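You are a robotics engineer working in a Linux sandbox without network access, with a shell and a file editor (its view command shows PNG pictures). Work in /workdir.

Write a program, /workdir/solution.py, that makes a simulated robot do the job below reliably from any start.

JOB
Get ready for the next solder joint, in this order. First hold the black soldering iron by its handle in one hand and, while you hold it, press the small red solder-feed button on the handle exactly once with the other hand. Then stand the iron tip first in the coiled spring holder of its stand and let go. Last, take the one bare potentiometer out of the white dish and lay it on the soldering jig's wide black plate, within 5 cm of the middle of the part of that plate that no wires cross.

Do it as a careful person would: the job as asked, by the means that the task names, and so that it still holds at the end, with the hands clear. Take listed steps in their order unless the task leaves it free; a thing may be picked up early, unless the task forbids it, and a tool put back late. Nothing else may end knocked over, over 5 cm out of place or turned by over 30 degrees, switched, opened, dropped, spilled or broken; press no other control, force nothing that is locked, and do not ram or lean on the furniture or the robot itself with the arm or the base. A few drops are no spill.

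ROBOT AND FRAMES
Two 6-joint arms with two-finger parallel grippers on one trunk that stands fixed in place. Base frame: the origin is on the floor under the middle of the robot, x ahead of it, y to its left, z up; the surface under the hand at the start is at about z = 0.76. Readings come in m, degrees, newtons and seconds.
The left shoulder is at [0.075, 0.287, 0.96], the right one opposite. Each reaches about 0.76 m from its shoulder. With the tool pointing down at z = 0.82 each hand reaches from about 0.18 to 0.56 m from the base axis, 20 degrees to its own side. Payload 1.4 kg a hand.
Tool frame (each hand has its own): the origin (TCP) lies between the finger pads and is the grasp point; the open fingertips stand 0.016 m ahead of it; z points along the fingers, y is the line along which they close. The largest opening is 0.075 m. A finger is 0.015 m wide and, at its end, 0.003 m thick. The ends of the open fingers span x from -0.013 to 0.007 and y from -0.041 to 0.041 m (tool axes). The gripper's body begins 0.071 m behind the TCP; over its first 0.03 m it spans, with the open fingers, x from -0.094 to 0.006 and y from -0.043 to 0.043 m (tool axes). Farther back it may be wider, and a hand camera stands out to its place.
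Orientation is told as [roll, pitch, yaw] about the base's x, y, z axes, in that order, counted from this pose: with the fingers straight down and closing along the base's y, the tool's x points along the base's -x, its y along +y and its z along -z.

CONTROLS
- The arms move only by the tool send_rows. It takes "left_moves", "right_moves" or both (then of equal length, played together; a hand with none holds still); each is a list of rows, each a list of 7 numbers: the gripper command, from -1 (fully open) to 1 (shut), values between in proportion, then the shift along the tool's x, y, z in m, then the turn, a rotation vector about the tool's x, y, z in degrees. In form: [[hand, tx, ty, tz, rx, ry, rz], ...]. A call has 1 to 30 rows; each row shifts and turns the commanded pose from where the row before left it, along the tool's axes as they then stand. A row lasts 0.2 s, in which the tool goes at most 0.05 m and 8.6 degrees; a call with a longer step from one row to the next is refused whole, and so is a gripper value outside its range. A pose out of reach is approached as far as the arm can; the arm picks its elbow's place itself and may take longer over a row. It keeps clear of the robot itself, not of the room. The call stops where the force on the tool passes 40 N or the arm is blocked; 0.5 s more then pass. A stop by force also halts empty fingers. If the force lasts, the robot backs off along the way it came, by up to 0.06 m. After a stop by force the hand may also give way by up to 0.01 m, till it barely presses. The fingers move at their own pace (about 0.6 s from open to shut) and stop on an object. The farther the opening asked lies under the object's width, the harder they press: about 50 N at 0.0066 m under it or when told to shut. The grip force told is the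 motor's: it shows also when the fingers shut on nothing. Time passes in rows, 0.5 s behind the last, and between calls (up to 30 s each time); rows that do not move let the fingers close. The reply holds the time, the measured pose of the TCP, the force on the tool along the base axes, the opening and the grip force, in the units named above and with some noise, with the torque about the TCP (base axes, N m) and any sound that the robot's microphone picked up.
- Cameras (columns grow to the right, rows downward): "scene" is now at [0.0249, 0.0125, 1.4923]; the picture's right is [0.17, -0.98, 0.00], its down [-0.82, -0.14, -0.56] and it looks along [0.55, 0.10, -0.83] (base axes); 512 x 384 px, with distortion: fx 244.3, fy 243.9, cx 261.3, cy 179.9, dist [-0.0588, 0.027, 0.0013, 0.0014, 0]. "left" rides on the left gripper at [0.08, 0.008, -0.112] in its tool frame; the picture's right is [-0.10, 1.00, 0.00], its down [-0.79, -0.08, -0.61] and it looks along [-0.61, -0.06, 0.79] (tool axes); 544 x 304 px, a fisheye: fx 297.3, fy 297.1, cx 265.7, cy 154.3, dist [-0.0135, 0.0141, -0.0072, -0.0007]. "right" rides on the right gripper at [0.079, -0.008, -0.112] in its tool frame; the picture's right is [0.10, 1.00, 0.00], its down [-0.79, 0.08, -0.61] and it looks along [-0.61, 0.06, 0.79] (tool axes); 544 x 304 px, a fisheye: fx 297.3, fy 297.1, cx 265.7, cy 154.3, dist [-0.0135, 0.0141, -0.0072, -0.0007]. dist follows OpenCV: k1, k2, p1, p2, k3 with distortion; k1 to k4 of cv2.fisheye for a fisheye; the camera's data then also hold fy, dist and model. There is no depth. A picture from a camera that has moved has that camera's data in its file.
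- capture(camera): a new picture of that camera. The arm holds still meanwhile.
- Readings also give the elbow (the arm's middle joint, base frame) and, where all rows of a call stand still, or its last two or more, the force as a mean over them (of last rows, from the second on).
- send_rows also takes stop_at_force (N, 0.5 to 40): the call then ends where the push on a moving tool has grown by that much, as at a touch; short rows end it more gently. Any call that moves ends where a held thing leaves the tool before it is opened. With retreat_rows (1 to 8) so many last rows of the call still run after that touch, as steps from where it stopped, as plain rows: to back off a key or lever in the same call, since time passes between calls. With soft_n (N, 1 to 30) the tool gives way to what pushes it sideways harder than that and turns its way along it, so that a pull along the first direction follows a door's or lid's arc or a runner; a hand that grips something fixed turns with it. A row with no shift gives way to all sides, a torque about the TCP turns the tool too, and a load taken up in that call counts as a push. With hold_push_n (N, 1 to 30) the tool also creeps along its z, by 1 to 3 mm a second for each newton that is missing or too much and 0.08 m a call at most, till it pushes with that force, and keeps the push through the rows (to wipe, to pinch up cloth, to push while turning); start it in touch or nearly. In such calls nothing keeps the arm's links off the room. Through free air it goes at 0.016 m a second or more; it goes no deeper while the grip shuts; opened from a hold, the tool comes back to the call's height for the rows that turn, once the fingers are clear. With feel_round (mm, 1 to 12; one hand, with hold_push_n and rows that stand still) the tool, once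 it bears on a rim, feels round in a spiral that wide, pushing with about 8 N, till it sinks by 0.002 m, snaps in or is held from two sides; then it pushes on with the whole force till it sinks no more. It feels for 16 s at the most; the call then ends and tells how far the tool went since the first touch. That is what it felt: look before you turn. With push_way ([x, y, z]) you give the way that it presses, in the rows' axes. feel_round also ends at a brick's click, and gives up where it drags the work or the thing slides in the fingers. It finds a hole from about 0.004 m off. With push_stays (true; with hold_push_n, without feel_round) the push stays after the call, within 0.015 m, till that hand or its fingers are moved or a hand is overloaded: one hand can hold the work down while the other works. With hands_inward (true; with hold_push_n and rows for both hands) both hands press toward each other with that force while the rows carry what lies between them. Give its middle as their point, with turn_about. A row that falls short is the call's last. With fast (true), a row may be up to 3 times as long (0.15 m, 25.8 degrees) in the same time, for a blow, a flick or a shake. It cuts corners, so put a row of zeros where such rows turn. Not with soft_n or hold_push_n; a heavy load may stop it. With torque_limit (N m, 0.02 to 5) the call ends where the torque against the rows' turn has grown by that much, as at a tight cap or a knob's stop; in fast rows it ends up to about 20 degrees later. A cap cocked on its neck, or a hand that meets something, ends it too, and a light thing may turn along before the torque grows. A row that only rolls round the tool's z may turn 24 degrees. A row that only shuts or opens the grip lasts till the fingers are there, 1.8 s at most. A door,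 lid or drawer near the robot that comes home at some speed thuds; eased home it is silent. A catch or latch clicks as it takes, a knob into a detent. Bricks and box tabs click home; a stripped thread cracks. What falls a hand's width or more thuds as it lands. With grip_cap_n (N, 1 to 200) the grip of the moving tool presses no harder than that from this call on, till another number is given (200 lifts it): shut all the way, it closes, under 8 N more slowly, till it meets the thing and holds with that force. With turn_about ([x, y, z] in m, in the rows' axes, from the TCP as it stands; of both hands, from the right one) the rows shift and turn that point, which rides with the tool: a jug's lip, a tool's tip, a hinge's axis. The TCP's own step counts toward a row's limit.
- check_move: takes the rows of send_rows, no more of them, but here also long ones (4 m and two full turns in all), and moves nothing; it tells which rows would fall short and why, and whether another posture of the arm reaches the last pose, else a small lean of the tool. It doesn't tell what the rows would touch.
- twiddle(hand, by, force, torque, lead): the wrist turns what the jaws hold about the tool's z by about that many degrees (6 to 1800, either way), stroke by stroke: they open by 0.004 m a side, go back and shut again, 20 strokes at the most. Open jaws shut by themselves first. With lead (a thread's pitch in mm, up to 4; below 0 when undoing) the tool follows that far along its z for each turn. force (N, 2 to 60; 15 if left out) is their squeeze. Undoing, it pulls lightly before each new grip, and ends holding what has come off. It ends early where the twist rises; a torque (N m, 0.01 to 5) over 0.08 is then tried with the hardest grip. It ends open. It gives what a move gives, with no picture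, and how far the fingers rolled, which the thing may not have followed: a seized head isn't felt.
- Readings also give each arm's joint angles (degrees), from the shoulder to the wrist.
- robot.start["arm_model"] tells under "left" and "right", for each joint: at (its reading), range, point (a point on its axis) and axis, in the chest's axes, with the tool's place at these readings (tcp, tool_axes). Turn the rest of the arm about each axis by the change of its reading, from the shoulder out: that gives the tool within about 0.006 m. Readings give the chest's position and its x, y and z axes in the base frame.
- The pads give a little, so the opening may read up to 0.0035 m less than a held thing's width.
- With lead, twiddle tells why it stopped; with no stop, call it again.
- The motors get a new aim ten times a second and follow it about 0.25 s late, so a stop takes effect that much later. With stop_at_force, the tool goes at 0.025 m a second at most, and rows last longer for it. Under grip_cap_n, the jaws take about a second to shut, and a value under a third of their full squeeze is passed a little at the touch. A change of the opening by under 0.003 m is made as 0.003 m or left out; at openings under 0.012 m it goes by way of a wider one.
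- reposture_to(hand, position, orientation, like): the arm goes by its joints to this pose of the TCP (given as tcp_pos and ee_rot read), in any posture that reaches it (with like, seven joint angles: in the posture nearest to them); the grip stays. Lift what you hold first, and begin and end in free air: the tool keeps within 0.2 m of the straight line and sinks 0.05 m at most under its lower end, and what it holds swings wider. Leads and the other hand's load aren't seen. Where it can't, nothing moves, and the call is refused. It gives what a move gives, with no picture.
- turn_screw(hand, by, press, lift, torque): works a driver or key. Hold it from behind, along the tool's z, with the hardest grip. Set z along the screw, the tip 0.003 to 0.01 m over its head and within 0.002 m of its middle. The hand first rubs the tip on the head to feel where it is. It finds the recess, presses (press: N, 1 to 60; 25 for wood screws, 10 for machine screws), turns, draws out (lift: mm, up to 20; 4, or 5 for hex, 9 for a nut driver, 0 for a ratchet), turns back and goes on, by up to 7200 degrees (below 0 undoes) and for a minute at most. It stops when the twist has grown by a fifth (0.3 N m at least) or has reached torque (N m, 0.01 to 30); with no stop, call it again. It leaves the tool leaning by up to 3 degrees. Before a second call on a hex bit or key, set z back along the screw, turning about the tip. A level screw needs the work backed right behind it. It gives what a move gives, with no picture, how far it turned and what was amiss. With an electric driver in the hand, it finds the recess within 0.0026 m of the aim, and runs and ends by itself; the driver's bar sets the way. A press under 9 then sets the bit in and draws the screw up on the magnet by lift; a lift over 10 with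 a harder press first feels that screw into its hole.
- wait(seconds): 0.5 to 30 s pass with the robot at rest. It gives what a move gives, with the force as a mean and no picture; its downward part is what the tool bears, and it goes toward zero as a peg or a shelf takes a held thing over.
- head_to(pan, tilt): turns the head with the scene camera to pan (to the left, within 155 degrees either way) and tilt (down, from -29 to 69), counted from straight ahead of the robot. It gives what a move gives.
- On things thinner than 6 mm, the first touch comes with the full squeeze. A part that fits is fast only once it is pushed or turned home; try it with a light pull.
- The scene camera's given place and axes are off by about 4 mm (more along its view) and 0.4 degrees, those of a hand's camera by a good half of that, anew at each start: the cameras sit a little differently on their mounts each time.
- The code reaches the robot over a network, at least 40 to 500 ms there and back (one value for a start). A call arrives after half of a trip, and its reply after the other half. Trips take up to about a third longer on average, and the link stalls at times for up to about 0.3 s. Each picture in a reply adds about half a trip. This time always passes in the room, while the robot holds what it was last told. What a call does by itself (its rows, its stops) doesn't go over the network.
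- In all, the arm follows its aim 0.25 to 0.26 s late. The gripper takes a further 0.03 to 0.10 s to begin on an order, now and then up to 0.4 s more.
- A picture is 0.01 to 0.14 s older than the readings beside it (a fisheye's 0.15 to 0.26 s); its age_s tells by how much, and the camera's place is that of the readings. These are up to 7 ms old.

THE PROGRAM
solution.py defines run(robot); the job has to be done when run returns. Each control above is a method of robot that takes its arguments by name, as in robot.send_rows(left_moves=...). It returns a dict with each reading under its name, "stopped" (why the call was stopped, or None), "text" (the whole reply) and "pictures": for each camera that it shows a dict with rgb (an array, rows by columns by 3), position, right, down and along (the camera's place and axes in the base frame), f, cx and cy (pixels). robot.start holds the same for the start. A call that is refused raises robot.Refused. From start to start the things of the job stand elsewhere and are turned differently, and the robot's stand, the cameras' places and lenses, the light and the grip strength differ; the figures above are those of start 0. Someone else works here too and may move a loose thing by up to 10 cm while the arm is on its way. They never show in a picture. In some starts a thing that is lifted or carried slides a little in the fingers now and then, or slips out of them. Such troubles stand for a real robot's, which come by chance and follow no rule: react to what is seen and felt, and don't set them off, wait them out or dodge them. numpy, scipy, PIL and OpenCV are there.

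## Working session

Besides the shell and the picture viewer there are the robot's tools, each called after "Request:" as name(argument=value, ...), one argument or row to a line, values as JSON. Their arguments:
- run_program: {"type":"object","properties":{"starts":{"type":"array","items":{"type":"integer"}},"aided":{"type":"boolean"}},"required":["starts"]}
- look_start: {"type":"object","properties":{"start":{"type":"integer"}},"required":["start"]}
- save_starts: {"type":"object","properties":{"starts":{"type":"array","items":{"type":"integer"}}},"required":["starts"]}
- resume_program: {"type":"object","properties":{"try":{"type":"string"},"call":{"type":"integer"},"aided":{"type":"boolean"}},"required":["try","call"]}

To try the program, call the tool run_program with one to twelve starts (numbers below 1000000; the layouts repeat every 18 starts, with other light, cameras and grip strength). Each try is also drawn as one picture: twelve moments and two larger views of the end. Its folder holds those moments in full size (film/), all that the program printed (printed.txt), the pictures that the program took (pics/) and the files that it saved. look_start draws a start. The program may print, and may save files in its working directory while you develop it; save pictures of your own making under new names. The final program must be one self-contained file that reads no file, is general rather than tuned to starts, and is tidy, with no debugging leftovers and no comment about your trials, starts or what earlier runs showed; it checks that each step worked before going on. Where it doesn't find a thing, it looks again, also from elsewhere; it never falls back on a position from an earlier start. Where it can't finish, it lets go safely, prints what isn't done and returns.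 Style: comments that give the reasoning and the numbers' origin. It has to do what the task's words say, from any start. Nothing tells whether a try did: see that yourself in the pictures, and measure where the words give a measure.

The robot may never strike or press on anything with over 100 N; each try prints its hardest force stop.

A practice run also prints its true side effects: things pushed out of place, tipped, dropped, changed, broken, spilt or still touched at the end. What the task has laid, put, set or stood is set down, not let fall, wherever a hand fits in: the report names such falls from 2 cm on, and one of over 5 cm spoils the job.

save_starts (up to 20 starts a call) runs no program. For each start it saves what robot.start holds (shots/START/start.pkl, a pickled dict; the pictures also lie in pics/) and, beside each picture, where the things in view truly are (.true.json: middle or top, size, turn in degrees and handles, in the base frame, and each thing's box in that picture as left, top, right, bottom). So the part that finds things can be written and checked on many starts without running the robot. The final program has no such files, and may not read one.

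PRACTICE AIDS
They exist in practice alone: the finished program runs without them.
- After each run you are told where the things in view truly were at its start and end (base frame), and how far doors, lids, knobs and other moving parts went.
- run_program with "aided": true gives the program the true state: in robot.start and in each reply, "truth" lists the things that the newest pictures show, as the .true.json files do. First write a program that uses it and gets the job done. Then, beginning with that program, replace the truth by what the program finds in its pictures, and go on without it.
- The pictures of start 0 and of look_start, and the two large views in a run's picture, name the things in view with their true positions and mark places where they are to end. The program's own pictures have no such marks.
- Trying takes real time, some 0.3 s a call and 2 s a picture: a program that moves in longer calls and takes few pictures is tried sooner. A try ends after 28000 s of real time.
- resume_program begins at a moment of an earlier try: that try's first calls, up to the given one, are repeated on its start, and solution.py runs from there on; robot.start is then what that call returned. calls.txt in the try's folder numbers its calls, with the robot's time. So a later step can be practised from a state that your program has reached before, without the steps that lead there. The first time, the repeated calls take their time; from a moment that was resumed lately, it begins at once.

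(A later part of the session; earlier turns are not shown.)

```bash
cd /workdir && ./v 34 ' S |While' | cut -c1-220
```

```text
== /workdir/runs/034_start22
[c78 p29 t67.3] S A1 clicks 0 1 0 [0.0016] off [ 0.5 -8.  10.2] right [-0.3 -0.1 -0.1] left [ -2.4   4.6 -14.5] 2.6 0
[c83 p30 t72.7] S A2 clicks 0 2 0 [0.0008] off [ 5.  -6.5 13.3] right [-0.6 -1.3 -0.6] left [ 0.6 -0.8  6.3] 1.2 0.0462
[c87 p31 t78.0] S A1 clicks 0 1 0 [0.0019] off [-0.2 -7.2 13.3] right [-0.4  0.2 -0.2] left [ -2.5   5.7 -18.1] 2.6 0
[c92 p32 t83.0] S A2 clicks 0 2 0 [-0.0] off [ 2.9 -5.6 13.4] right [-0.3 -1.1 -0.6] left [ 0.6 -0.6  7. ] 1.2 0.0466
[c98 p33 t90.7] S A1 clicks 0 1 0 [0.0017] off [ 1.3 -6.7 11.6] right [-0.9  0.3  0. ] left [ -3.3   4.7 -16.5] 2.6 0
[c104 p34 t96.8] S A2 clicks 0 1 0 [0.0005] off [ 2.2 -2.3 10.5] right [-0.9 -1.4 -1.1] left [ 0.5 -1.1  4.9] 1.2 0.0414
[c110 p35 t104.5] S A1 clicks 0 1 0 [0.0014] off [ 2.2 -4.5 12.4] right [-0.1  0.   0. ] left [ -2.8   6.3 -17.5] 2.6 0
[c116 p36 t110.7] S A2 clicks 0 2 0 [0.0008] off [ 0.9 -3.4 12.3] right [-0.8 -1.7 -1.1] left [ 0.8 -0.4  3.6] 1.2 0.0444
[c122 p37 t118.5] S A1 clicks 0 0 0 [0.0011] off [-0.2 -4.2 12.4] right [-0.1  0.  -0.1] left [ -2.5   5.6 -17.7] 2.7 0
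[c132 p38 t131.7] S B1 clicks 0 3 0 [0.0006] off [ 4.2 -3.7 10.7] right [-1.2 -0.4 -0.7] left [ 0.6 -1.2  2.4] 3.2 0.0333
[c137 p39 t136.8] S B2 clicks 0 1 0 [0.001] off [ 2.9 -4.5 12.7] right [-0.4 -0.7 -0.4] left [ 0.1 -0.4  1.2] 1.2 0.0307
[c142 p40 t144.3] S B1 clicks 0 1 0 [0.0008] off [ 2.7 -4.6 12.5] right [-0.5 -0.2  0. ] left [ 0.4 -0.1  1.8] 3.6 0.0303
[c148 p41 t150.2] S B2 clicks 0 1 0 [0.0007] off [ 0.5 -3.5  9.5] right [-0.5 -0.3  0. ] left [-0.5 -1.7  3. ] 1 0.0363
[c152 p42 t156.2] S B1 clicks 0 0 0 [-0.0] off [-0.3 -4.9 11.5] right [-0.1  0.2  0. ] left [ 0.3 -1.   2.9] 3.3 0.0329
[c158 p43 t162.3] S B2 clicks 0 1 0 [0.0005] off [ 1.3 -3.9 10.8] right [-0.7 -0.4 -0.5] left [ 0.6 -0.5  2.1] 1 0.0337
[c164 p44 t170.8] S B1 clicks 0 3 0 [0.0006] off [ 3.  -4.9 11.8] right [-0.5  0.4 -0.6] left [ 0.1 -0.6  1.9] 3.4 0.0318
[c170 p45 t176.8] S B2 clicks 0 2 0 [-0.0] off [ 2.1 -5.1 12. ] right [-1.  -0.5 -0.4] left [ 0.3 -0.2  3.5] 1 0.0303
[c176 p46 t185.3] S B1 clicks 0 4 0 [0.001] off [-1.1 -4.  11.4] right [-0.9  0.  -0.2] left [0.2 0.  1.2] 3.4 0.0337
[c182 p47 t191.6] S B2 clicks 0 1 0 [0.0002] off [ 0.4 -3.3 12.3] right [-0.7 -0.3 -0.6] left [ 0.9 -0.3  2.8] 1.2 0.03
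== /workdir/runs/034_start32
[c66 p22 t62.3] S A1 clicks 0 1 0 [0.002] off [ 2.1 -3.6  8.5] right [-0.2 -0.1 -0.2] left [ -1.9   3.  -12.2] 2.6 0
[c72 p23 t68.3] S A2 clicks 0 1 0 [0.0005] off [ 4.5 -6.7 13.3] right [-0.3 -1.4 -0.6] left [ 0.5 -1.2  7.8] 1 0.0469
[c77 p24 t75.0] S A1 clicks 0 1 0 [0.002] off [ 1.6 -6.1 13.3] right [-0.4 -0.1  0. ] left [ -2.2   4.5 -17.2] 2.7 0
[c83 p25 t81.1] S A2 clicks 0 2 0 [0.0013] off [ 1.5 -4.8 10.2] right [-0.4 -2.2 -1.3] left [ 1.3 -1.2  5.4] 1 0.0399
[c88 p26 t87.8] S A1 clicks 0 1 0 [0.002] off [ 1.6 -9.1 12.7] right [-0.5 -0.1 -0.5] left [ -3.3   4.6 -17.2] 2.6 0
[c94 p27 t94.3] S A2 clicks 0 2 0 [0.001] off [ 1.2 -5.4 11.6] right [-0.4 -1.8 -1. ] left [ 1.  -0.6  5.7] 1 0.0426
[c98 p28 t99.7] S A1 clicks 0 0 0 [0.0009] off [ 1.7 -4.8 12.1] right [-0.2 -0.1 -0.1] left [ -2.9   3.7 -15.6] 2.6 0
[c104 p29 t106.3] S A2 clicks 0 2 0 [0.0] off [ 2.8 -2.8 13. ] right [-0.1 -1.3 -0.8] left [ 0.8 -0.6  6. ] 1 0.0462
[c110 p30 t114.1] S A1 clicks 0 1 0 [0.002] off [ 1.7 -3.7 10.9] right [-0.7  0.2 -0.3] left [ -2.4   5.3 -16.8] 2.6 0
[c120 p31 t127.7] S B1 clicks 0 2 0 [0.001] off [ 2.3 -4.6  9.4] right [-0.9 -0.7 -0.2] left [ 0.7 -0.9  4.3] 3.2 0.0352
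[c125 p32 t132.7] S B2 clicks 0 1 0 [0.0005] off [ 3.  -4.6 11.3] right [-0.6 -0.5 -0.4] left [ 0.9 -0.6  3.2] 1.2 0.0331
[c131 p33 t140.9] S B1 clicks 0 2 0 [0.0015] off [-0.9 -3.3  8.8] right [-0.9 -0.9 -0.3] left [-0.3 -1.3  3.6] 3.2 0.0364
[c135 p34 t144.7] S B2 clicks 0 1 0 [0.0001] off [ 0.5 -5.6 12.8] right [-0.6 -0.5 -0.4] left [ 0.6 -1.6  3.4] 1.2 0.0301
[c141 p35 t153.5] S B1 clicks 0 2 0 [0.0007] off [ 0.9 -4.1 10.8] right [-0.8 -0.3 -0.4] left [ 0.7 -1.4  3.9] 3.2 0.0334
[c147 p36 t160.0] S B2 clicks 0 2 0 [0.0005] off [ 1.8 -4.2 12.7] right [-1.1 -0.3 -0.2] left [ 0.7 -0.7  3.6] 1.2 0.03
[c154 p37 t169.6] S B1 clicks 0 2 0 [0.0007] off [ 1.4 -3.7 10.5] right [-1.  -0.7 -0.4] left [ 1.4 -0.9  4.6] 3.2 0.0338
[c160 p38 t175.9] S B2 clicks 0 1 0 [0.0007] off [-1.  -4.2 10.3] right [-1.  -0.6 -0.6] left [ 0.9 -0.7  3.5] 1 0.0351
[c166 p39 t185.1] S B1 clicks 0 2 0 [0.0005] off [ 3.5 -3.4 11.2] right [-0.6 -0.3 -0.5] left [ 0.1 -1.1  2.9] 3.4 0.0338
[c172 p40 t191.3] S B2 clicks 0 2 0 [0.0013] off [ 2.5 -3.5  9.8] right [-0.9 -0.8 -0.9] left [-0.6 -0.9  1.6] 1 0.0358
== /workdir/runs/034_start36
[c64 p21 t68.7] S A1 clicks 0 1 0 [0.0015] off [ 4.  -7.4 11.1] right [0.2 0.  0.1] left [ -2.7   5.  -15.9] 2.7 0
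[c69 p22 t74.3] S A2 clicks 0 2 0 [0.0009] off [ 2.2 -7.1 13.5] right [-0.2 -1.1 -0.8] left [ 0.4 -1.2  4.6] 1.1 0.0471
[c73 p23 t80.2] S A1 clicks 0 1 0 [0.0013] off [ 0.9 -8.3 13.2] right [-0.5  0.8  0.3] left [ -3.    6.1 -17.7] 2.8 0
[c78 p24 t85.9] S A2 clicks 0 3 0 [-0.0] off [ 3.6 -4.6 13.5] right [-0.3 -0.7 -0.8] left [ 0.3 -0.8  5.6] 1.3 0.0471
[c84 p25 t94.4] S A1 clicks 0 1 0 [0.002] off [ 2.9 -4.9 12.4] right [-0.1  0.1  0. ] left [ -4.    5.5 -18. ] 2.7 0
[c89 p26 t100.2] S A2 clicks 0 1 0 [0.0004] off [ 2.7 -5.7 13.9] right [-0.4 -1.2 -0.7] left [ 0.2 -0.8  4.1] 1.3 0.0476
[c94 p27 t107.4] S A1 clicks 0 2 0 [0.002] off [ 2.1 -5.4 13.6] right [-0.1 -0.1  0. ] left [ -3.2   6.8 -19.6] 2.7 0
[c100 p28 t114.7] S A2 clicks 0 2 0 [0.001] off [ 1.2 -5.6 12. ] right [-0.5 -0.7 -0.9] left [ 0.4 -0.3  4. ] 1.4 0.0442
[c106 p29 t123.1] S A1 clicks 0 1 0 [0.002] off [ 0.6 -4.8 10.9] right [-0.1 -0.1  0.1] left [ -1.3   5.9 -17. ] 2.7 0
[c115 p30 t136.7] S B1 clicks 0 3 0 [0.0017] off [ 2.3 -6.5 12.2] right [-0.4 -0.5 -0.3] left [ 1.  -0.3  2.6] 3.5 0.0308
[c120 p31 t142.5] S B2 clicks 0 1 0 [0.0006] off [ 0.7 -7.2 12.6] right [-0.6 -0.8 -0.9] left [ 0.4 -1.1  2.8] 1.3 0.0299
[c126 p32 t151.8] S B1 clicks 0 2 0 [0.001] off [ 3.3 -3.5  9.7] right [-0.3 -0.4 -0.3] left [ 0.  -0.7  2. ] 3.3 0.0366
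[c132 p33 t158.5] S B2 clicks 0 2 0 [0.0014] off [ 1.6 -4.4  9.7] right [-0.4 -0.3 -0.4] left [-0.1 -1.1  2.6] 1.2 0.0357
[c138 p34 t168.1] S B1 clicks 0 2 0 [0.0008] off [ 1.2 -4.7 11.2] right [-0.4 -0.8 -0.2] left [-0.1 -1.2  2.9] 3.4 0.0324
[c144 p35 t175.1] S B2 clicks 0 2 0 [0.0005] off [ 0.7 -7.1 12.6] right [-0.2 -0.4 -0.3] left [ 0.7 -0.8  2.8] 1.4 0.0306
[c149 p36 t182.9] S B1 clicks 0 2 0 [0.0007] off [ 1.4 -4.7 11.9] right [-0.2 -0.5 -0.2] left [ 1.3 -0.1  2.9] 3.5 0.0306
[c155 p37 t190.2] S B2 clicks 0 2 0 [0.0] off [ 0.1 -4.9 12. ] right [-0.6 -0.4 -0.4] left [ 0.8 -1.1  3.6] 1.3 0.0313
[c161 p38 t199.2] S B1 clicks 0 2 0 [0.0008] off [ 1.5 -4.6  9.4] right [-0.5 -0.6 -0.7] left [ 0.6 -1.2  3.1] 3.3 0.0361
[c166 p39 t205.1] S B2 clicks 0 1 0 [0.001] off [ 2.3 -5.4 12.9] right [-0.3 -0.7 -0.3] left [ 0.6 -0.5  2.2] 1.3 0.0299
== /workdir/runs/034_start37
[c55 p16 t64.7] S A1 clicks 0 0 0 [0.001] off [-0.3 -7.4 12.3] right [-0.3  0.1  0.1] left [ -1.5   6.5 -21.4] 2.7 0
[c60 p17 t70.6] S A2 clicks 0 2 0 [0.0001] off [ 1.3 -6.7 12.9] right [ 0.2 -0.5 -0.2] left [ 0.6 -0.6  2.4] 1.1 0.0459
[c65 p18 t77.9] S A1 clicks 0 0 0 [0.0006] off [ 4.3 -7.3 13.8] right [-0.3  0.2  0. ] left [ -2.2   7.4 -22.2] 2.7 0
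[c71 p19 t85.6] S A2 clicks 0 1 0 [0.0004] off [ 1.7 -4.  12.6] right [-0.1 -0.4 -0.2] left [ 1.  -0.3  1.3] 1.8 0.0446
[c77 p20 t94.1] S A1 clicks 0 0 0 [0.0] off [ 0.7 -4.4 11.6] right [-0.5  0.   0. ] left [ -2.8   7.  -18.3] 2.7 0
[c82 p21 t99.8] S A2 clicks 0 1 0 [0.0004] off [ 1.4 -4.4 12.7] right [-0.4 -0.4 -0.4] left [-0.6 -0.2  0.9] 1.4 0.0449
[c87 p22 t107.1] S A1 clicks 0 0 0 [0.0006] off [-1.  -4.8 13.6] right [0.  0.  0.1] left [ -2.2   8.1 -21.9] 2.7 0
[c94 p23 t115.9] S A2 clicks 0 1 0 [0.0] off [-0.  -2.7 10.6] right [-0.1 -0.5 -0.2] left [ 0.1 -0.5  1.9] 1.3 0.0413
[c100 p24 t124.4] S A1 clicks 0 0 0 [0.001] off [ 0.3 -3.4 10.2] right [-0.5  0.2 -0.1] left [ -2.7   7.2 -18.7] 2.7 0
[c110 p25 t139.9] S B1 clicks 0 2 0 [-0.0] off [ 2.9 -5.1 11.8] right [-0.6  0.  -0.1] left [-0.5 -1.   0.6] 3.5 0.0323
[c115 p26 t145.8] S B2 clicks 0 0 0 [0.0006] off [ 0.5 -4.5 11.5] right [-0.1  0.   0. ] left [0.8 0.2 0.6] 1.2 0.0323
[c121 p27 t155.1] S B1 clicks 0 0 0 [0.0002] off [ 2.5 -3.9 11.1] right [0.1 0.  0.1] left [-0.5 -0.9  0.8] 3.5 0.033
[c128 p28 t163.4] S B2 clicks 0 1 0 [0.0006] off [ 0.3 -2.5 10. ] right [-0.2  0.  -0.1] left [ 0.3 -0.3  1.2] 1.1 0.035
[c134 p29 t172.7] S B1 clicks 0 1 0 [0.0001] off [ 2.  -5.2 10.8] right [-0.3  0.2  0. ] left [0.3 0.  1. ] 3.3 0.033
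[c140 p30 t179.6] S B2 clicks 0 1 0 [0.0005] off [-0.1 -4.3  9.8] right [0. 0. 0.] left [0.3 0.1 1.1] 1.1 0.035
[c147 p31 t190.1] S B1 clicks 0 0 0 [0.0002] off [ 0.7 -3.5  7.7] right [ 0.1 -0.1  0. ] left [ 0.  -0.3  1.1] 3.3 0.0413
[c153 p32 t196.8] S B2 clicks 0 1 0 [0.0001] off [ 1.9 -3.7 10.7] right [-0.6  0.2  0. ] left [-0.6 -0.5  0.8] 1.1 0.034
[c159 p33 t206.2] S B1 clicks 0 1 0 [0.0004] off [-0.  -3.3 10.6] right [-0.2  0.  -0.1] left [ 0.  -0.3  1.4] 3.4 0.033
[c164 p34 t211.9] S B2 clicks 0 1 0 [-0.0] off [ 1.6 -3.2 12. ] right [-0.1 -0.2 -0.1] left [ 0.1 -0.6  1.7] 1.4 0.0314
== /workdir/runs/034_start39
[c61 p20 t57.1] S A1 clicks 0 1 0 [0.0019] off [ 0.3 -0.3 12.4] right [-0.5  0.4  0.1] left [ -3.3   7.8 -17.5] 2.5 0
[c66 p21 t61.6] S A2 clicks 0 2 0 [0.001] off [-1.2 -5.8 10.5] right [ 0.  -0.9 -0.5] left [ 1.4 -0.4  3.4] 0.9 0.0406
[c70 p22 t66.8] S A1 clicks 0 0 0 [0.0011] off [ 0.4 -8.1 12.9] right [-0.3  0.1  0. ] left [ -2.1   6.6 -19.1] 2.5 0
[c76 p23 t72.6] S A2 clicks 0 1 0 [0.0009] off [ 2.  -5.8 11.7] right [-0.2 -0.7 -0.6] left [ 0.1 -0.8  3.5] 0.9 0.0436
[c82 p24 t80.3] S A1 clicks 0 1 0 [0.0005] off [ 3.3 -5.5 12.3] right [-0.9 -0.1  0.2] left [ -3.2   6.4 -16.6] 2.6 0
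[c87 p25 t85.6] S A2 clicks 0 1 0 [-0.0] off [-1.5 -3.5 13.6] right [-0.5 -0.3 -0.7] left [-0.5 -0.8  4.2] 1.1 0.0465
[c93 p26 t93.1] S A1 clicks 0 1 0 [0.0008] off [ 3.2 -7.1 11.2] right [-0.3  0.4  0.1] left [ -2.2   6.7 -16.9] 2.5 0
[c99 p27 t99.0] S A2 clicks 0 1 0 [0.0005] off [ 1.3 -5.8  9.5] right [ 0.1 -0.4 -0.7] left [ 0.7 -0.8  3.5] 1 0.0389
[c103 p28 t104.3] S A1 clicks 0 1 0 [0.0002] off [ 3.  -7.5 13.7] right [-0.4  0.5  0.1] left [ -3.6   7.9 -18.5] 2.6 0
[c112 p29 t116.6] S B1 clicks 0 4 0 [0.0009] off [ 2.8 -7.4 12.5] right [-0.1 -0.2 -0.1] left [ 1.4 -0.3  3.7] 3.5 0.0294
[c116 p30 t120.6] S B2 clicks 0 1 0 [0.0001] off [ 0.7 -6.5 10.7] right [-0.1  0.2 -0.5] left [ 0.5 -1.2  3.4] 1.5 0.0337
[c122 p31 t128.5] S B1 clicks 0 2 0 [0.0007] off [ 1.5 -4.   8.3] right [-0.3  0.   0. ] left [ 0.5 -1.5  4.8] 3.2 0.038
[c128 p32 t134.4] S B2 clicks 0 1 0 [0.0009] off [ 1.1 -6.9 12.9] right [-0.4 -0.8 -0.6] left [ 0.8 -1.1  2.3] 1.2 0.0297
[c134 p33 t142.5] S B1 clicks 0 3 0 [0.0005] off [ 2.3 -7.1 10.1] right [-0.2  0.  -0.2] left [ 0.3 -0.1  3.1] 3.3 0.0363
[c139 p34 t147.0] S B2 clicks 0 2 0 [0.0006] off [ 0.1 -4.9  7.6] right [-0.5 -0.5 -0.5] left [ 0.5 -1.   3.6] 0.9 0.0403
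[c144 p35 t154.6] S B1 clicks 0 2 0 [0.0002] off [ 2.2 -5.  12.7] right [-0.1 -0.4  0.1] left [-0.4 -0.9  3.6] 3.6 0.0304
[c150 p36 t160.5] S B2 clicks 0 2 0 [-0.0] off [ 1.1 -3.8  8.3] right [-0.8  0.  -0.5] left [ 0.  -1.3  4.9] 1.1 0.038
[c156 p37 t168.6] S B1 clicks 0 2 0 [0.0006] off [-1.3 -5.5 10.2] right [-0.3  0.  -0.2] left [ 1.  -0.7  2.7] 3.2 0.0363
[c162 p38 t174.8] S B2 clicks 0 2 0 [0.0005] off [ 2.6 -3.4 10.6] right [-0.3 -0.4 -0.3] left [ 0.3 -1.1  3. ] 1 0.0343
== /workdir/runs/034_start41
[c56 p17 t56.6] S A1 clicks 0 0 0 [0.0005] off [ 1.  -4.1 11.6] right [-0.3  0.1  0. ] left [ -3.1   4.3 -17.5] 2.6 0
[c61 p18 t62.7] S A2 clicks 0 2 0 [0.0006] off [ 1.2 -6.3 13.1] right [-0.3 -0.4 -0.3] left [ 0.2 -0.2  3.2] 2.1 0.0461
[c66 p19 t69.6] S A1 clicks 0 0 0 [0.001] off [ 4.7 -4.3 11.6] right [-0.4  0.   0. ] left [ -2.5   4.4 -18.9] 2.6 0
[c72 p20 t75.8] S A2 clicks 0 2 0 [0.0006] off [ 2.2 -2.  10.3] right [-0.4 -0.5 -0.4] left [ 0.4 -0.9  3.7] 1 0.0398
[c77 p21 t82.5] S A1 clicks 0 0 0 [0.0004] off [ 3.1 -5.9 13.7] right [-0.7  0.1  0.1] left [ -2.6   6.  -19.7] 2.6 0
[c83 p22 t89.1] S A2 clicks 0 3 0 [0.0004] off [-0.7 -3.  12.5] right [-0.7 -0.5 -0.5] left [ 0.1 -1.   3.1] 1.7 0.0454
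[c89 p23 t96.9] S A1 clicks 0 0 0 [0.0005] off [ 1.7 -2.2 13.1] right [-1.   0.6 -0.9] left [ -4.4   5.1 -19.8] 2.6 0
[c94 p24 t101.8] S A2 clicks 0 1 0 [0.0002] off [ 1.8 -2.1 13. ] right [-0.4 -0.1 -0.3] left [ 0.6 -0.7  3. ] 1.2 0.0461
[c100 p25 t109.7] S A1 clicks 0 1 0 [0.0016] off [ 3.5 -1.3 11.6] right [-0.8  0.1 -0.1] left [ -5.6   4.1 -19.6] 2.6 0
[c110 p26 t123.6] S B1 clicks 0 4 0 [0.001] off [ 1.  -2.1 10.1] right [-1.3 -0.1 -0.1] left [0.8 0.1 1.3] 3.2 0.0355
[c115 p27 t128.3] S B2 clicks 0 2 0 [0.0005] off [ 1.  -2.2 11.1] right [-0.8  0.  -0.2] left [ 0.1 -0.8  2.5] 1 0.0329
[c120 p28 t135.9] S B1 clicks 0 2 0 [0.0009] off [ 2.2 -3.4 12.3] right [-0.4 -0.1  0. ] left [ 0.3 -0.3  1.3] 3.6 0.0302
[c126 p29 t141.8] S B2 clicks 0 1 0 [0.0009] off [ 1.5 -3.9 11.7] right [-0.7  0.  -0.3] left [ 0.  -0.2  1.7] 1 0.0317
[c131 p30 t149.2] S B1 clicks 0 2 0 [0.0001] off [ 2.3 -3.5 12.9] right [-0.4  0.   0.1] left [ 0.  -0.6  2.2] 3.4 0.0307
[c137 p31 t155.7] S B2 clicks 0 2 0 [0.0007] off [ 1.9 -3.7 12.5] right [-0.6  0.4  0.2] left [ 0.4 -0.3  2. ] 1.4 0.0305
[c143 p32 t164.2] S B1 clicks 0 4 0 [0.0012] off [ 1.1 -3.1 12.2] right [-0.8  0.2  0.1] left [-0.6 -1.3  2.5] 3.3 0.0302
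[c149 p33 t170.2] S B2 clicks 0 2 0 [0.0012] off [ 1.1 -3.  10.3] right [-1.2 -0.1  0. ] left [ 0.5 -0.1  1.8] 1 0.0348
[c155 p34 t179.2] S B1 clicks 0 2 0 [0.0004] off [ 0.6 -4.3 10.5] right [-0.7  0.2  0. ] left [ 0.3 -0.3  3.2] 3.2 0.0331
[c161 p35 t186.1] S B2 clicks 0 2 0 [0.0007] off [-1.  -2.7 11.7] right [-0.7 -0.3 -0.4] left [ 0.7 -0.8  2.8] 1.2 0.0317
== /workdir/runs/034_start43
[c63 p21 t67.2] S A1 clicks 0 1 0 [0.0012] off [-1.   1.8 12.3] right [-0.3 -0.1  0. ] left [ -4.2   4.7 -17.1] 2.7 0
[c69 p22 t73.9] S A2 clicks 0 2 0 [-0.0] off [ 1.5 -4.8 10.4] right [-0.6 -0.5 -0.4] left [ 0.3 -1.9  4.8] 1.2 0.0407
[c74 p23 t81.1] S A1 clicks 0 1 0 [0.0015] off [ 3.  -6.3 13.9] right [-0.3 -0.1 -0.1] left [ -4.1   4.9 -20.8] 2.8 0
[c80 p24 t88.5] S A2 clicks 0 2 0 [0.0007] off [ 2.5 -5.1 11.7] right [ 0.  -1.2 -0.8] left [ 0.7 -0.8  3.1] 1.3 0.0431
[c84 p25 t94.3] S A1 clicks 0 0 0 [0.0006] off [ 2.9 -5.6 12.8] right [-0.2  0.1  0.1] left [ -2.9   4.9 -17.7] 2.7 0
[c89 p26 t100.1] S A2 clicks 0 1 0 [0.0002] off [ 3.2 -5.9 13.9] right [-0.2 -0.7 -0.1] left [ 0.7 -0.7  4.7] 1.3 0.0482
[c94 p27 t107.3] S A1 clicks 0 0 0 [0.0003] off [ 2.1 -5.4 13.9] right [-0.9  0.4  0. ] left [ -3.2   5.7 -19.1] 2.7 0
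[c99 p28 t113.1] S A2 clicks 0 2 0 [-0.0] off [ 1.  -5.  13.8] right [-0.5 -0.5 -0.5] left [ 0.4 -0.4  4.8] 1.3 0.0479
[c105 p29 t121.6] S A1 clicks 0 1 0 [0.0014] off [ 0.2 -4.1 12.6] right [-0.4  0.1 -0.2] left [ -2.9   6.3 -18.4] 2.7 0
[c114 p30 t135.6] S B1 clicks 0 2 0 [0.0017] off [ 2.2 -6.  12. ] right [-0.6 -0.4 -0.6] left [ 0.9 -0.8  2.6] 3.7 0.0305
[c119 p31 t141.0] S B2 clicks 0 2 0 [0.0003] off [ 4.4 -3.7 12. ] right [-0.6 -0.2 -0.5] left [ 0.8 -1.   2.8] 1.1 0.0314
[c125 p32 t150.1] S B1 clicks 0 3 0 [0.0014] off [ 1.1 -3.2 10.8] right [-0.7 -0.8 -0.2] left [ 0.  -0.6  2.1] 3.5 0.0337
[c131 p33 t157.5] S B2 clicks 0 2 0 [0.0005] off [-1.6 -4.7 11.6] right [-0.7 -0.3 -0.1] left [ 0.9 -1.   4. ] 1.4 0.0314
[c137 p34 t167.2] S B1 clicks 0 3 0 [0.001] off [ 0.7 -5.2 11.1] right [-0.9 -0.6 -0.3] left [ 0.8 -1.1  2.7] 3.5 0.0335
[c143 p35 t174.1] S B2 clicks 0 1 0 [0.0009] off [ 1.9 -4.8 11. ] right [-1.  -0.3 -0.4] left [ 0.3 -0.4  2.5] 1.3 0.0332
[c149 p36 t183.3] S B1 clicks 0 3 0 [0.0015] off [ 1.3 -5.3 12.3] right [-0.6 -0.6  0. ] left [-0.2 -0.5  2.3] 3.5 0.0307
[c155 p37 t190.5] S B2 clicks 0 2 0 [0.0002] off [-0.1 -3.8 11.9] right [-1.1 -0.6 -0.6] left [ 0.5 -0.8  3.3] 1.1 0.0311
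[c161 p38 t199.6] S B1 clicks 0 4 0 [0.0003] off [ 2.4 -4.4 11.7] right [-0.5 -0.3 -0.1] left [ 0.3 -2.3  3.3] 3.5 0.0309
[c167 p39 t206.8] S B2 clicks 0 2 0 [0.0005] off [ 0.6 -5.2 11. ] right [-1.2 -0.9 -1.1] left [ 0.2 -0.4  2.2] 1.7 0.0335
== /workdir/runs/034_start44
[c30 p7 t34.4] While pressing the iron's button and standing it in its coil: the right hand was stopped: stopped in row 4 (right hand): the held thing left the tool; the commanded pose is now the measured one.
[c93 p27 t107.0] S A1 clicks 0 1 0 [0.0019] off [ 0.2 -5.6 13.7] right [-0.8  0.3  0. ] left [ -2.7   5.4 -19. ] 2.8 0
[c99 p28 t114.2] S A2 clicks 0 2 0 [0.0008] off [ 2.3 -4.9 12.1] right [-0.8 -1.2 -0.5] left [ 0.5 -0.7  3.4] 1.2 0.044
[c103 p29 t120.3] S A1 clicks 0 0 0 [0.0007] off [ 1.6 -7.1 13.8] right [-0.2  0.1  0. ] left [ -2.1   6.2 -19.6] 2.8 0
[c108 p30 t126.5] S A2 clicks 0 2 0 [0.001] off [ 1.  -5.8 13.9] right [-0.5 -1.2 -0.4] left [ 0.6 -1.   3.2] 1.4 0.0472
[c112 p31 t132.6] S A1 clicks 0 0 0 [0.001] off [ 2.1 -5.5 13.4] right [-0.8  0.   0.2] left [ -4.2   5.6 -18.8] 2.7 0
[c118 p32 t140.2] S A2 clicks 0 1 0 [-0.0] off [-1.  -3.1 10.8] right [-0.8 -0.4 -0.5] left [1.  0.3 3.6] 1.6 0.0412
[c124 p33 t149.1] S A1 clicks 0 1 0 [0.0016] off [ 0.7 -4.8 12.7] right [-0.5 -0.1  0. ] left [ -2.6   6.3 -19.8] 2.8 0
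[c130 p34 t156.6] S A2 clicks 0 2 0 [0.0003] off [ 2.1 -4.3 13.6] right [-0.3 -0.9 -0.5] left [ 0.4 -0.1  2.4] 1.4 0.0468
[c136 p35 t165.5] S A1 clicks 0 1 0 [0.0015] off [ 1.1 -4.9 11.8] right [-0.4  0.2  0. ] left [ -2.7   6.  -19.3] 2.8 0
[c146 p36 t180.8] S B1 clicks 0 2 0 [0.0006] off [ 2.8 -3.2 10.6] right [-1.1 -0.3  0. ] left [ 0.2 -0.6  1.9] 3.4 0.0332
[c152 p37 t188.1] S B2 clicks 0 1 0 [0.0005] off [ 1.7 -4.  11.7] right [-0.6 -0.4 -0.3] left [-0.2 -0.5  1.4] 1.2 0.0312
[c158 p38 t197.4] S B1 clicks 0 2 0 [0.0005] off [-0.3 -4.8 10.2] right [-0.1 -0.2 -0.2] left [ 0.1 -0.2  1. ] 3.4 0.036
[c164 p39 t204.9] S B2 clicks 0 1 0 [0.0004] off [ 2.7 -4.3 10.4] right [-0.4 -0.2 -0.2] left [ 0.  -0.5  2.1] 1.4 0.0344
[c170 p40 t215.0] S B1 clicks 0 2 0 [0.0001] off [ 1.9 -4.  11.7] right [-0.4 -0.1  0. ] left [-0.1 -0.7  2.1] 3.6 0.032
[c176 p41 t222.7] S B2 clicks 0 1 0 [0.0005] off [ 1.2 -3.5 10.9] right [-0.7 -0.3 -0.3] left [-0.5 -0.6  1.3] 1.2 0.0332
[c181 p42 t230.8] S B1 clicks 0 1 0 [0.0009] off [ 0.1 -5.  12.7] right [-0.1 -0.2  0. ] left [ 0.1 -0.3  1.4] 3.5 0.0304
[c188 p43 t239.3] S B2 clicks 0 1 0 [0.0006] off [ 1.5 -4.3 10.2] right [-0.4  0.  -0.2] left [ 0.  -0.3  1.5] 1.2 0.0348
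[c194 p44 t248.8] S B1 clicks 0 1 0 [0.0004] off [ 1.5 -5.3 11.5] right [-0.2  0.1  0. ] left [ 0.2 -0.6  1.8] 3.6 0.032
[c200 p45 t256.1] S B2 clicks 0 2 0 [0.0008] off [ 1.1 -3.4 10. ] right [-0.4 -0.2 -0.1] left [-0.1 -0.3  1.6] 1.2 0.0348
== /workdir/runs/034_start49
[c77 p28 t86.6] S A1 clicks 0 1 0 [0.002] off [ 3.  -6.3 12.6] right [-0.2  0.   0. ] left [ -2.8   6.7 -18.9] 2.8 0
[c83 p29 t94.1] S A2 clicks 0 2 0 [0.001] off [ 1.7 -7.9 12.8] right [-0.1 -1.2 -0.8] left [ 0.6 -0.8  3.3] 1.4 0.0453
[c88 p30 t101.7] S A1 clicks 0 1 0 [0.0018] off [-0.1 -8.4 12.6] right [-0.3  0.1 -0.1] left [ -3.    6.8 -20. ] 2.8 0
[c94 p31 t108.9] S A2 clicks 0 2 0 [-0.0] off [ 2.2 -5.4 10.9] right [-1.  -0.9 -0.7] left [ 0.1 -0.5  4.7] 1.2 0.0419
[c101 p32 t119.2] S A1 clicks 0 0 0 [0.0011] off [ 1.3 -6.  10.3] right [-0.1  0.   0. ] left [ -1.7   6.3 -16.8] 2.8 0
[c106 p33 t125.2] S A2 clicks 0 3 0 [0.0004] off [ 3.7 -4.8 12. ] right [-0.2 -1.3 -0.7] left [ 0.2 -0.2  3.8] 1.3 0.0442
[c112 p34 t134.3] S A1 clicks 0 1 0 [0.0014] off [ 2.4 -7.9 13.7] right [-0.1  0.   0. ] left [ -4.4   7.3 -20.8] 2.7 0
[c117 p35 t140.4] S A2 clicks 0 2 0 [0.0002] off [ 0.8 -6.6 13.5] right [-0.4 -1.4 -1. ] left [1.2 0.3 3.7] 1.5 0.0472
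[c122 p36 t148.2] S A1 clicks 0 1 0 [0.0014] off [-0.4 -6.9 13.9] right [0.  0.1 0. ] left [ -2.2   8.9 -20.6] 2.8 0
[c132 p37 t164.1] S B1 clicks 0 2 0 [0.0011] off [ 2.6 -4.4  9.8] right [-0.5  0.1 -0.3] left [ 0.6 -0.1  1.2] 3.3 0.0365
[c137 p38 t170.2] S B2 clicks 0 1 0 [0.0002] off [ 1.5 -4.9 12.9] right [-0.5 -0.3 -0.5] left [0.9 0.  1.3] 1.4 0.0299
[c143 p39 t180.4] S B1 clicks 0 3 0 [0.0011] off [ 3.4 -3.9 11.8] right [-0.3 -0.6 -0.3] left [0.7 0.2 1.6] 3.8 0.0306
[c149 p40 t187.6] S B2 clicks 0 1 0 [0.0008] off [ 0.3 -7.2  9.7] right [-0.2 -0.2 -0.1] left [ 0.2 -0.5  1.6] 1.2 0.0362
[c155 p41 t197.0] S B1 clicks 0 1 0 [0.0011] off [ 1.1 -5.  10.1] right [-0.4 -0.1 -0.2] left [-0.2  0.2  0.4] 3.4 0.0365
[c161 p42 t204.5] S B2 clicks 0 1 0 [0.0002] off [ 1.3 -5.  12.1] right [-0.4 -0.5 -0.3] left [ 0.4 -1.   2.3] 1.4 0.0306
[c167 p43 t214.1] S B1 clicks 0 1 0 [0.0007] off [ 1.1 -6.3 13. ] right [-0.6 -1.  -0.1] left [ 0.3 -0.5  1.2] 3.7 0.0302
[c173 p44 t221.4] S B2 clicks 0 1 0 [0.0003] off [ 0.1 -4.7 10.8] right [-0.4 -0.5 -0.5] left [ 0.  -1.2  1.8] 1.2 0.0333
[c179 p45 t230.9] S B1 clicks 0 1 0 [0.0001] off [ 2.8 -5.5 10.2] right [-0.1 -0.2  0. ] left [ 0.  -0.9  2.2] 3.4 0.0358
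[c185 p46 t238.3] S B2 clicks 0 1 0 [0.0004] off [ 1.  -4.3 10.9] right [-0.3 -0.2 -0.1] left [ 0.9 -0.3  2.3] 1.5 0.0334
== /workdir/runs/034_start5
[c53 p16 t52.2] S A1 clicks 0 0 0 [0.0011] off [ 0.3 -4.8 13.2] right [-0.5  0.1  0. ] left [ -2.9   4.3 -17.9] 2.6 0
[c59 p17 t58.7] S A2 clicks 0 2 0 [0.0005] off [ 4.4 -3.8 11.4] right [-0.3 -0.8 -0.4] left [ 0.2 -0.7  4. ] 1.2 0.0421
[c64 p18 t65.2] S A1 clicks 0 1 0 [0.0013] off [ 2.6 -6.1 13.5] right [-0.4  0.2  0. ] left [ -3.3   4.4 -19. ] 2.6 0
[c70 p19 t71.4] S A2 clicks 0 2 0 [0.0011] off [ 1.8 -3.7 10.2] right [-0.5 -0.5 -0.5] left [-0.2 -1.4  3.9] 1.4 0.0398
[c74 p20 t76.7] S A1 clicks 0 0 0 [0.0008] off [ 2.3 -4.1 12.4] right [-0.8  0.2  0.1] left [ -3.5   4.1 -17.1] 2.6 0
[c80 p21 t82.5] S A2 clicks 0 1 0 [0.0001] off [ 0.3 -3.2 12.4] right [-0.7 -0.5 -0.8] left [ 1.3 -0.2  4.6] 1 0.0445
[c86 p22 t90.2] S A1 clicks 0 1 0 [0.0014] off [ 1.8 -2.9 13.2] right [-0.9  0.  -0.1] left [ -4.6   4.2 -18.8] 2.6 0
[c92 p23 t96.2] S A2 clicks 0 3 0 [0.0013] off [ 2.5 -3.  13.6] right [-1.1 -0.4 -0.6] left [ 0.1 -0.7  2.6] 1.1 0.0469
[c98 p24 t103.9] S A1 clicks 0 2 0 [0.0017] off [ 0.9 -3.4 13. ] right [-0.9  0.3 -0.1] left [ -3.9   5.2 -20.1] 2.5 0
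[c107 p25 t116.9] S B1 clicks 0 2 0 [0.0012] off [ 2.7 -4.7 12.1] right [-0.9 -0.2 -0.3] left [ 1.3 -0.4  3.4] 3.4 0.0304
[c113 p26 t122.9] S B2 clicks 0 2 0 [0.0007] off [ 2.2 -2.8  9.8] right [-1.  -0.3 -0.5] left [ 0.6 -1.1  3.6] 1.1 0.035
[c119 p27 t131.3] S B1 clicks 0 4 0 [0.001] off [ 1.5 -2.6 11. ] right [-1.7 -0.4 -0.3] left [ 0.9 -0.7  2.3] 3.3 0.0336
[c125 p28 t137.5] S B2 clicks 0 2 0 [0.0006] off [-0.1 -3.1 11.2] right [-0.3 -0.4 -0.3] left [ 0.8 -1.2  3.6] 1.1 0.0323
[c131 p29 t145.9] S B1 clicks 0 2 0 [0.0008] off [ 2.2 -4.2 11.9] right [-1.   0.4  0.2] left [1.2 0.1 3.2] 3.3 0.0306
[c137 p30 t152.6] S B2 clicks 0 2 0 [0.0004] off [ 1.  -4.5 10.6] right [-1.   0.  -0.5] left [ 0.5 -0.7  3.3] 1.2 0.034
[c142 p31 t160.0] S B1 clicks 0 3 0 [0.0009] off [ 0.4 -4.9 12.5] right [-0.8  0.1  0. ] left [ 0.2 -0.9  3.9] 3.6 0.0292
[c147 p32 t164.8] S B2 clicks 0 2 0 [-0.0] off [ 1.4 -2.3 12.9] right [-0.6 -0.1 -0.2] left [ 0.2 -0.8  3.6] 1.2 0.0304
[c153 p33 t173.2] S B1 clicks 0 2 0 [0.0004] off [-0.2 -3.8 10.8] right [ 0.5 -0.1 -0.1] left [ 0.9 -1.2  3.4] 3.4 0.035
[c159 p34 t179.4] S B2 clicks 0 2 0 [0.0002] off [ 2.6 -2.4 12. ] right [-1.2 -0.3 -0.4] left [ 0.8 -0.9  3. ] 1.2 0.0314
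== /workdir/runs/034_start50
[c62 p20 t64.3] S A1 clicks 0 1 0 [0.002] off [ 2.9 -4.4 10.8] right [-0.4  0.  -0.1] left [ -2.1   2.9 -12.1] 2.7 0
[c67 p21 t69.4] S A2 clicks 0 1 0 [0.0014] off [ 4.5 -6.9 13.8] right [-0.5 -2.8 -1.8] left [ 1.1 -2.5  8.6] 1.1 0.0472
[c72 p22 t76.3] S A1 clicks 0 1 0 [0.002] off [ 3.  -5.3 11.6] right [-0.3 -0.2 -0.1] left [ -3.7   2.3 -13.3] 2.7 0
[c78 p23 t82.7] S A2 clicks 0 2 0 [0.0007] off [ 2.2 -5.2  9.8] right [-1.2 -1.7 -1. ] left [ 1.3 -1.6  9.8] 1.1 0.04
[c83 p24 t89.6] S A1 clicks 0 1 0 [0.0016] off [ 0.5 -4.9 12.7] right [-0.9  0.4  0.1] left [ -3.2   4.  -14. ] 2.6 0
[c89 p25 t96.2] S A2 clicks 0 2 0 [0.0005] off [ 1.4 -2.4 12.6] right [-0.1 -1.9 -1.6] left [ 2.2 -2.   8.2] 1.1 0.0454
[c94 p26 t103.2] S A1 clicks 0 1 0 [0.002] off [ 2.1 -4.6 12.6] right [-0.5 -0.2 -0.1] left [ -2.3   4.1 -15.1] 2.7 0
[c100 p27 t109.7] S A2 clicks 0 1 0 [0.0011] off [ 3.1 -1.2 11.8] right [-0.7 -2.  -1.5] left [ 0.7 -1.7  5.9] 1.1 0.0436
[c105 p28 t116.6] S A1 clicks 0 1 0 [0.002] off [ 3.1 -5.  11.8] right [-0.1  0.1  0. ] left [ -2.    3.4 -14.9] 2.6 0
[c115 p29 t130.3] S B1 clicks 0 4 0 [0.001] off [ 2.  -2.7  7.7] right [-1.  -1.1 -0.5] left [ 1.5 -2.1  6.2] 2.9 0.0396
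[c120 p30 t135.7] S B2 clicks 0 3 0 [0.0015] off [ 0.9 -5.7 12.9] right [-1.3 -1.7 -0.7] left [ 0.6 -1.1  4.5] 1.3 0.0302
[c126 p31 t144.3] S B1 clicks 0 4 0 [0.0012] off [ 0.6 -4.5  8.5] right [-1.1 -1.  -0.6] left [ 0.6 -1.4  4.4] 3.1 0.0396
[c132 p32 t150.7] S B2 clicks 0 1 0 [0.0004] off [ 2.1 -4.7 11.4] right [-1.2 -1.1 -1. ] left [ 0.6 -1.6  5.1] 1.1 0.0324
[c138 p33 t159.1] S B1 clicks 0 4 0 [0.0014] off [ 0.6 -5.4  9.2] right [-1.1 -0.7 -0.3] left [ 0.  -1.8  4.8] 3.1 0.0367
[c144 p34 t166.2] S B2 clicks 0 1 0 [0.0014] off [ 0.2 -5.3 10.8] right [-1.2 -0.6 -1. ] left [ 1.2 -0.7  4.5] 1.2 0.0331
[c150 p35 t175.3] S B1 clicks 0 4 0 [0.0014] off [ 0.6 -5.1 10.1] right [-0.6 -0.8 -0.4] left [ 0.7 -0.8  4.4] 3.3 0.0356
[c156 p36 t181.7] S B2 clicks 0 2 0 [0.0008] off [ 0.6 -4.6 10.1] right [-1.4 -0.7 -0.9] left [ 0.2 -1.2  4.9] 1.1 0.0346
[c161 p37 t189.6] S B1 clicks 0 4 0 [0.0013] off [ 1.2 -4.8 12.6] right [-1.  -0.4 -0.2] left [ 1.5 -1.   5.4] 3.7 0.0292
[c166 p38 t195.0] S B2 clicks 0 2 0 [0.0004] off [ 1.8 -4.3 12.8] right [-0.8 -0.5 -0.4] left [ 0.7 -1.   4.7] 1 0.0302
== /workdir/runs/034_start52
[c67 p24 t68.0] S A1 clicks 0 1 0 [0.0012] off [ 1.4 -4.8 12.9] right [-0.2  0.5  0.1] left [ -3.4   5.2 -20. ] 2.7 0
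[c72 p25 t73.5] S A2 clicks 0 2 0 [0.0003] off [ 2.6 -7.8 11.7] right [-0.1 -0.8 -0.5] left [ 0.9 -0.6  3.2] 1.3 0.0434
[c76 p26 t79.5] S A1 clicks 0 1 0 [0.0014] off [ 4.  -7.4 13.3] right [-0.2  0.5 -0.2] left [ -4.    6.  -20.7] 2.8 0
[c81 p27 t85.2] S A2 clicks 0 2 0 [-0.0] off [ 3.6 -7.2 13.9] right [-0.5 -0.7 -0.6] left [0.3 0.3 4.8] 1.2 0.0476
[c86 p28 t92.2] S A1 clicks 0 2 0 [0.0008] off [ 1.3 -6.3 13.4] right [-0.5  0.1  0. ] left [ -3.5   6.7 -19.5] 2.7 0
[c92 p29 t98.9] S A2 clicks 0 1 0 [0.0005] off [ 1.7 -3.2 13.5] right [-0.3 -0.7 -0.4] left [ 0.6 -0.4  3. ] 1.1 0.0468
[c98 p30 t107.2] S A1 clicks 0 1 0 [0.0012] off [ 1.4 -3.5 12.5] right [-0.1  0.  -0.1] left [ -3.4   5.6 -19.1] 2.8 0
[c104 p31 t113.7] S A2 clicks 0 1 0 [0.0005] off [ 1.3 -3.8 11.6] right [-0.6 -0.9 -0.4] left [ 0.5 -0.2  2.6] 1.1 0.0434
[c110 p32 t122.0] S A1 clicks 0 1 0 [0.0016] off [ 1.9 -5.5 10.9] right [-0.6  0.   0. ] left [ -3.3   6.  -18.8] 2.7 0
[c120 p33 t136.4] S B1 clicks 0 3 0 [0.0015] off [ 1.1 -5.3  9.8] right [-0.2 -0.6 -0.4] left [ 0.6 -0.4  1.6] 3 0.0364
[c125 p34 t142.0] S B2 clicks 0 1 0 [0.0006] off [ 3.2 -4.3 12.7] right [-1.1 -0.5 -0.5] left [ 0.1 -0.1  1.1] 1.3 0.0302
[c131 p35 t150.7] S B1 clicks 0 1 0 [0.0005] off [ 2.6 -4.3  9.8] right [-0.2 -0.2  0. ] left [ 0.7 -0.7  2.1] 3.3 0.035
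[c136 p36 t156.1] S B2 clicks 0 2 0 [0.001] off [ 1.  -3.8 11.1] right [-0.3 -0.2 -0.2] left [-0.3 -0.8  1.8] 1.1 0.0333
[c142 p37 t165.3] S B1 clicks 0 3 0 [0.0003] off [ 1.4 -6.2 12.5] right [-0.2 -0.6 -0.3] left [-0.2 -0.8  2.4] 3.6 0.0291
[c147 p38 t170.7] S B2 clicks 0 1 0 [-0.0] off [ 3.1 -4.5 12.4] right [-0.5  0.1 -0.2] left [ 0.5 -0.9  3.6] 1.1 0.0305
[c153 p39 t180.1] S B1 clicks 0 2 0 [-0.0] off [ 0.9 -3.9 11.6] right [-0.7 -0.6 -0.5] left [-0.3 -0.3  2.3] 3.6 0.033
[c159 p40 t187.3] S B2 clicks 0 2 0 [0.0006] off [ 1.1 -3.5 11.7] right [-1.  -0.2 -0.1] left [ 0.4 -0.8  2.3] 1.6 0.0316
[c165 p41 t196.0] S B1 clicks 0 4 0 [0.0007] off [ 1.  -3.1 11.3] right [-1.  -0.4 -0.4] left [ 0.4 -0.3  1.8] 3.3 0.0336
[c170 p42 t201.4] S B2 clicks 0 1 0 [0.0] off [ 0.8 -5.5 12.8] right [-0.2 -0.9 -0.9] left [ 0.1 -0.5  1.3] 1.1 0.0302
```

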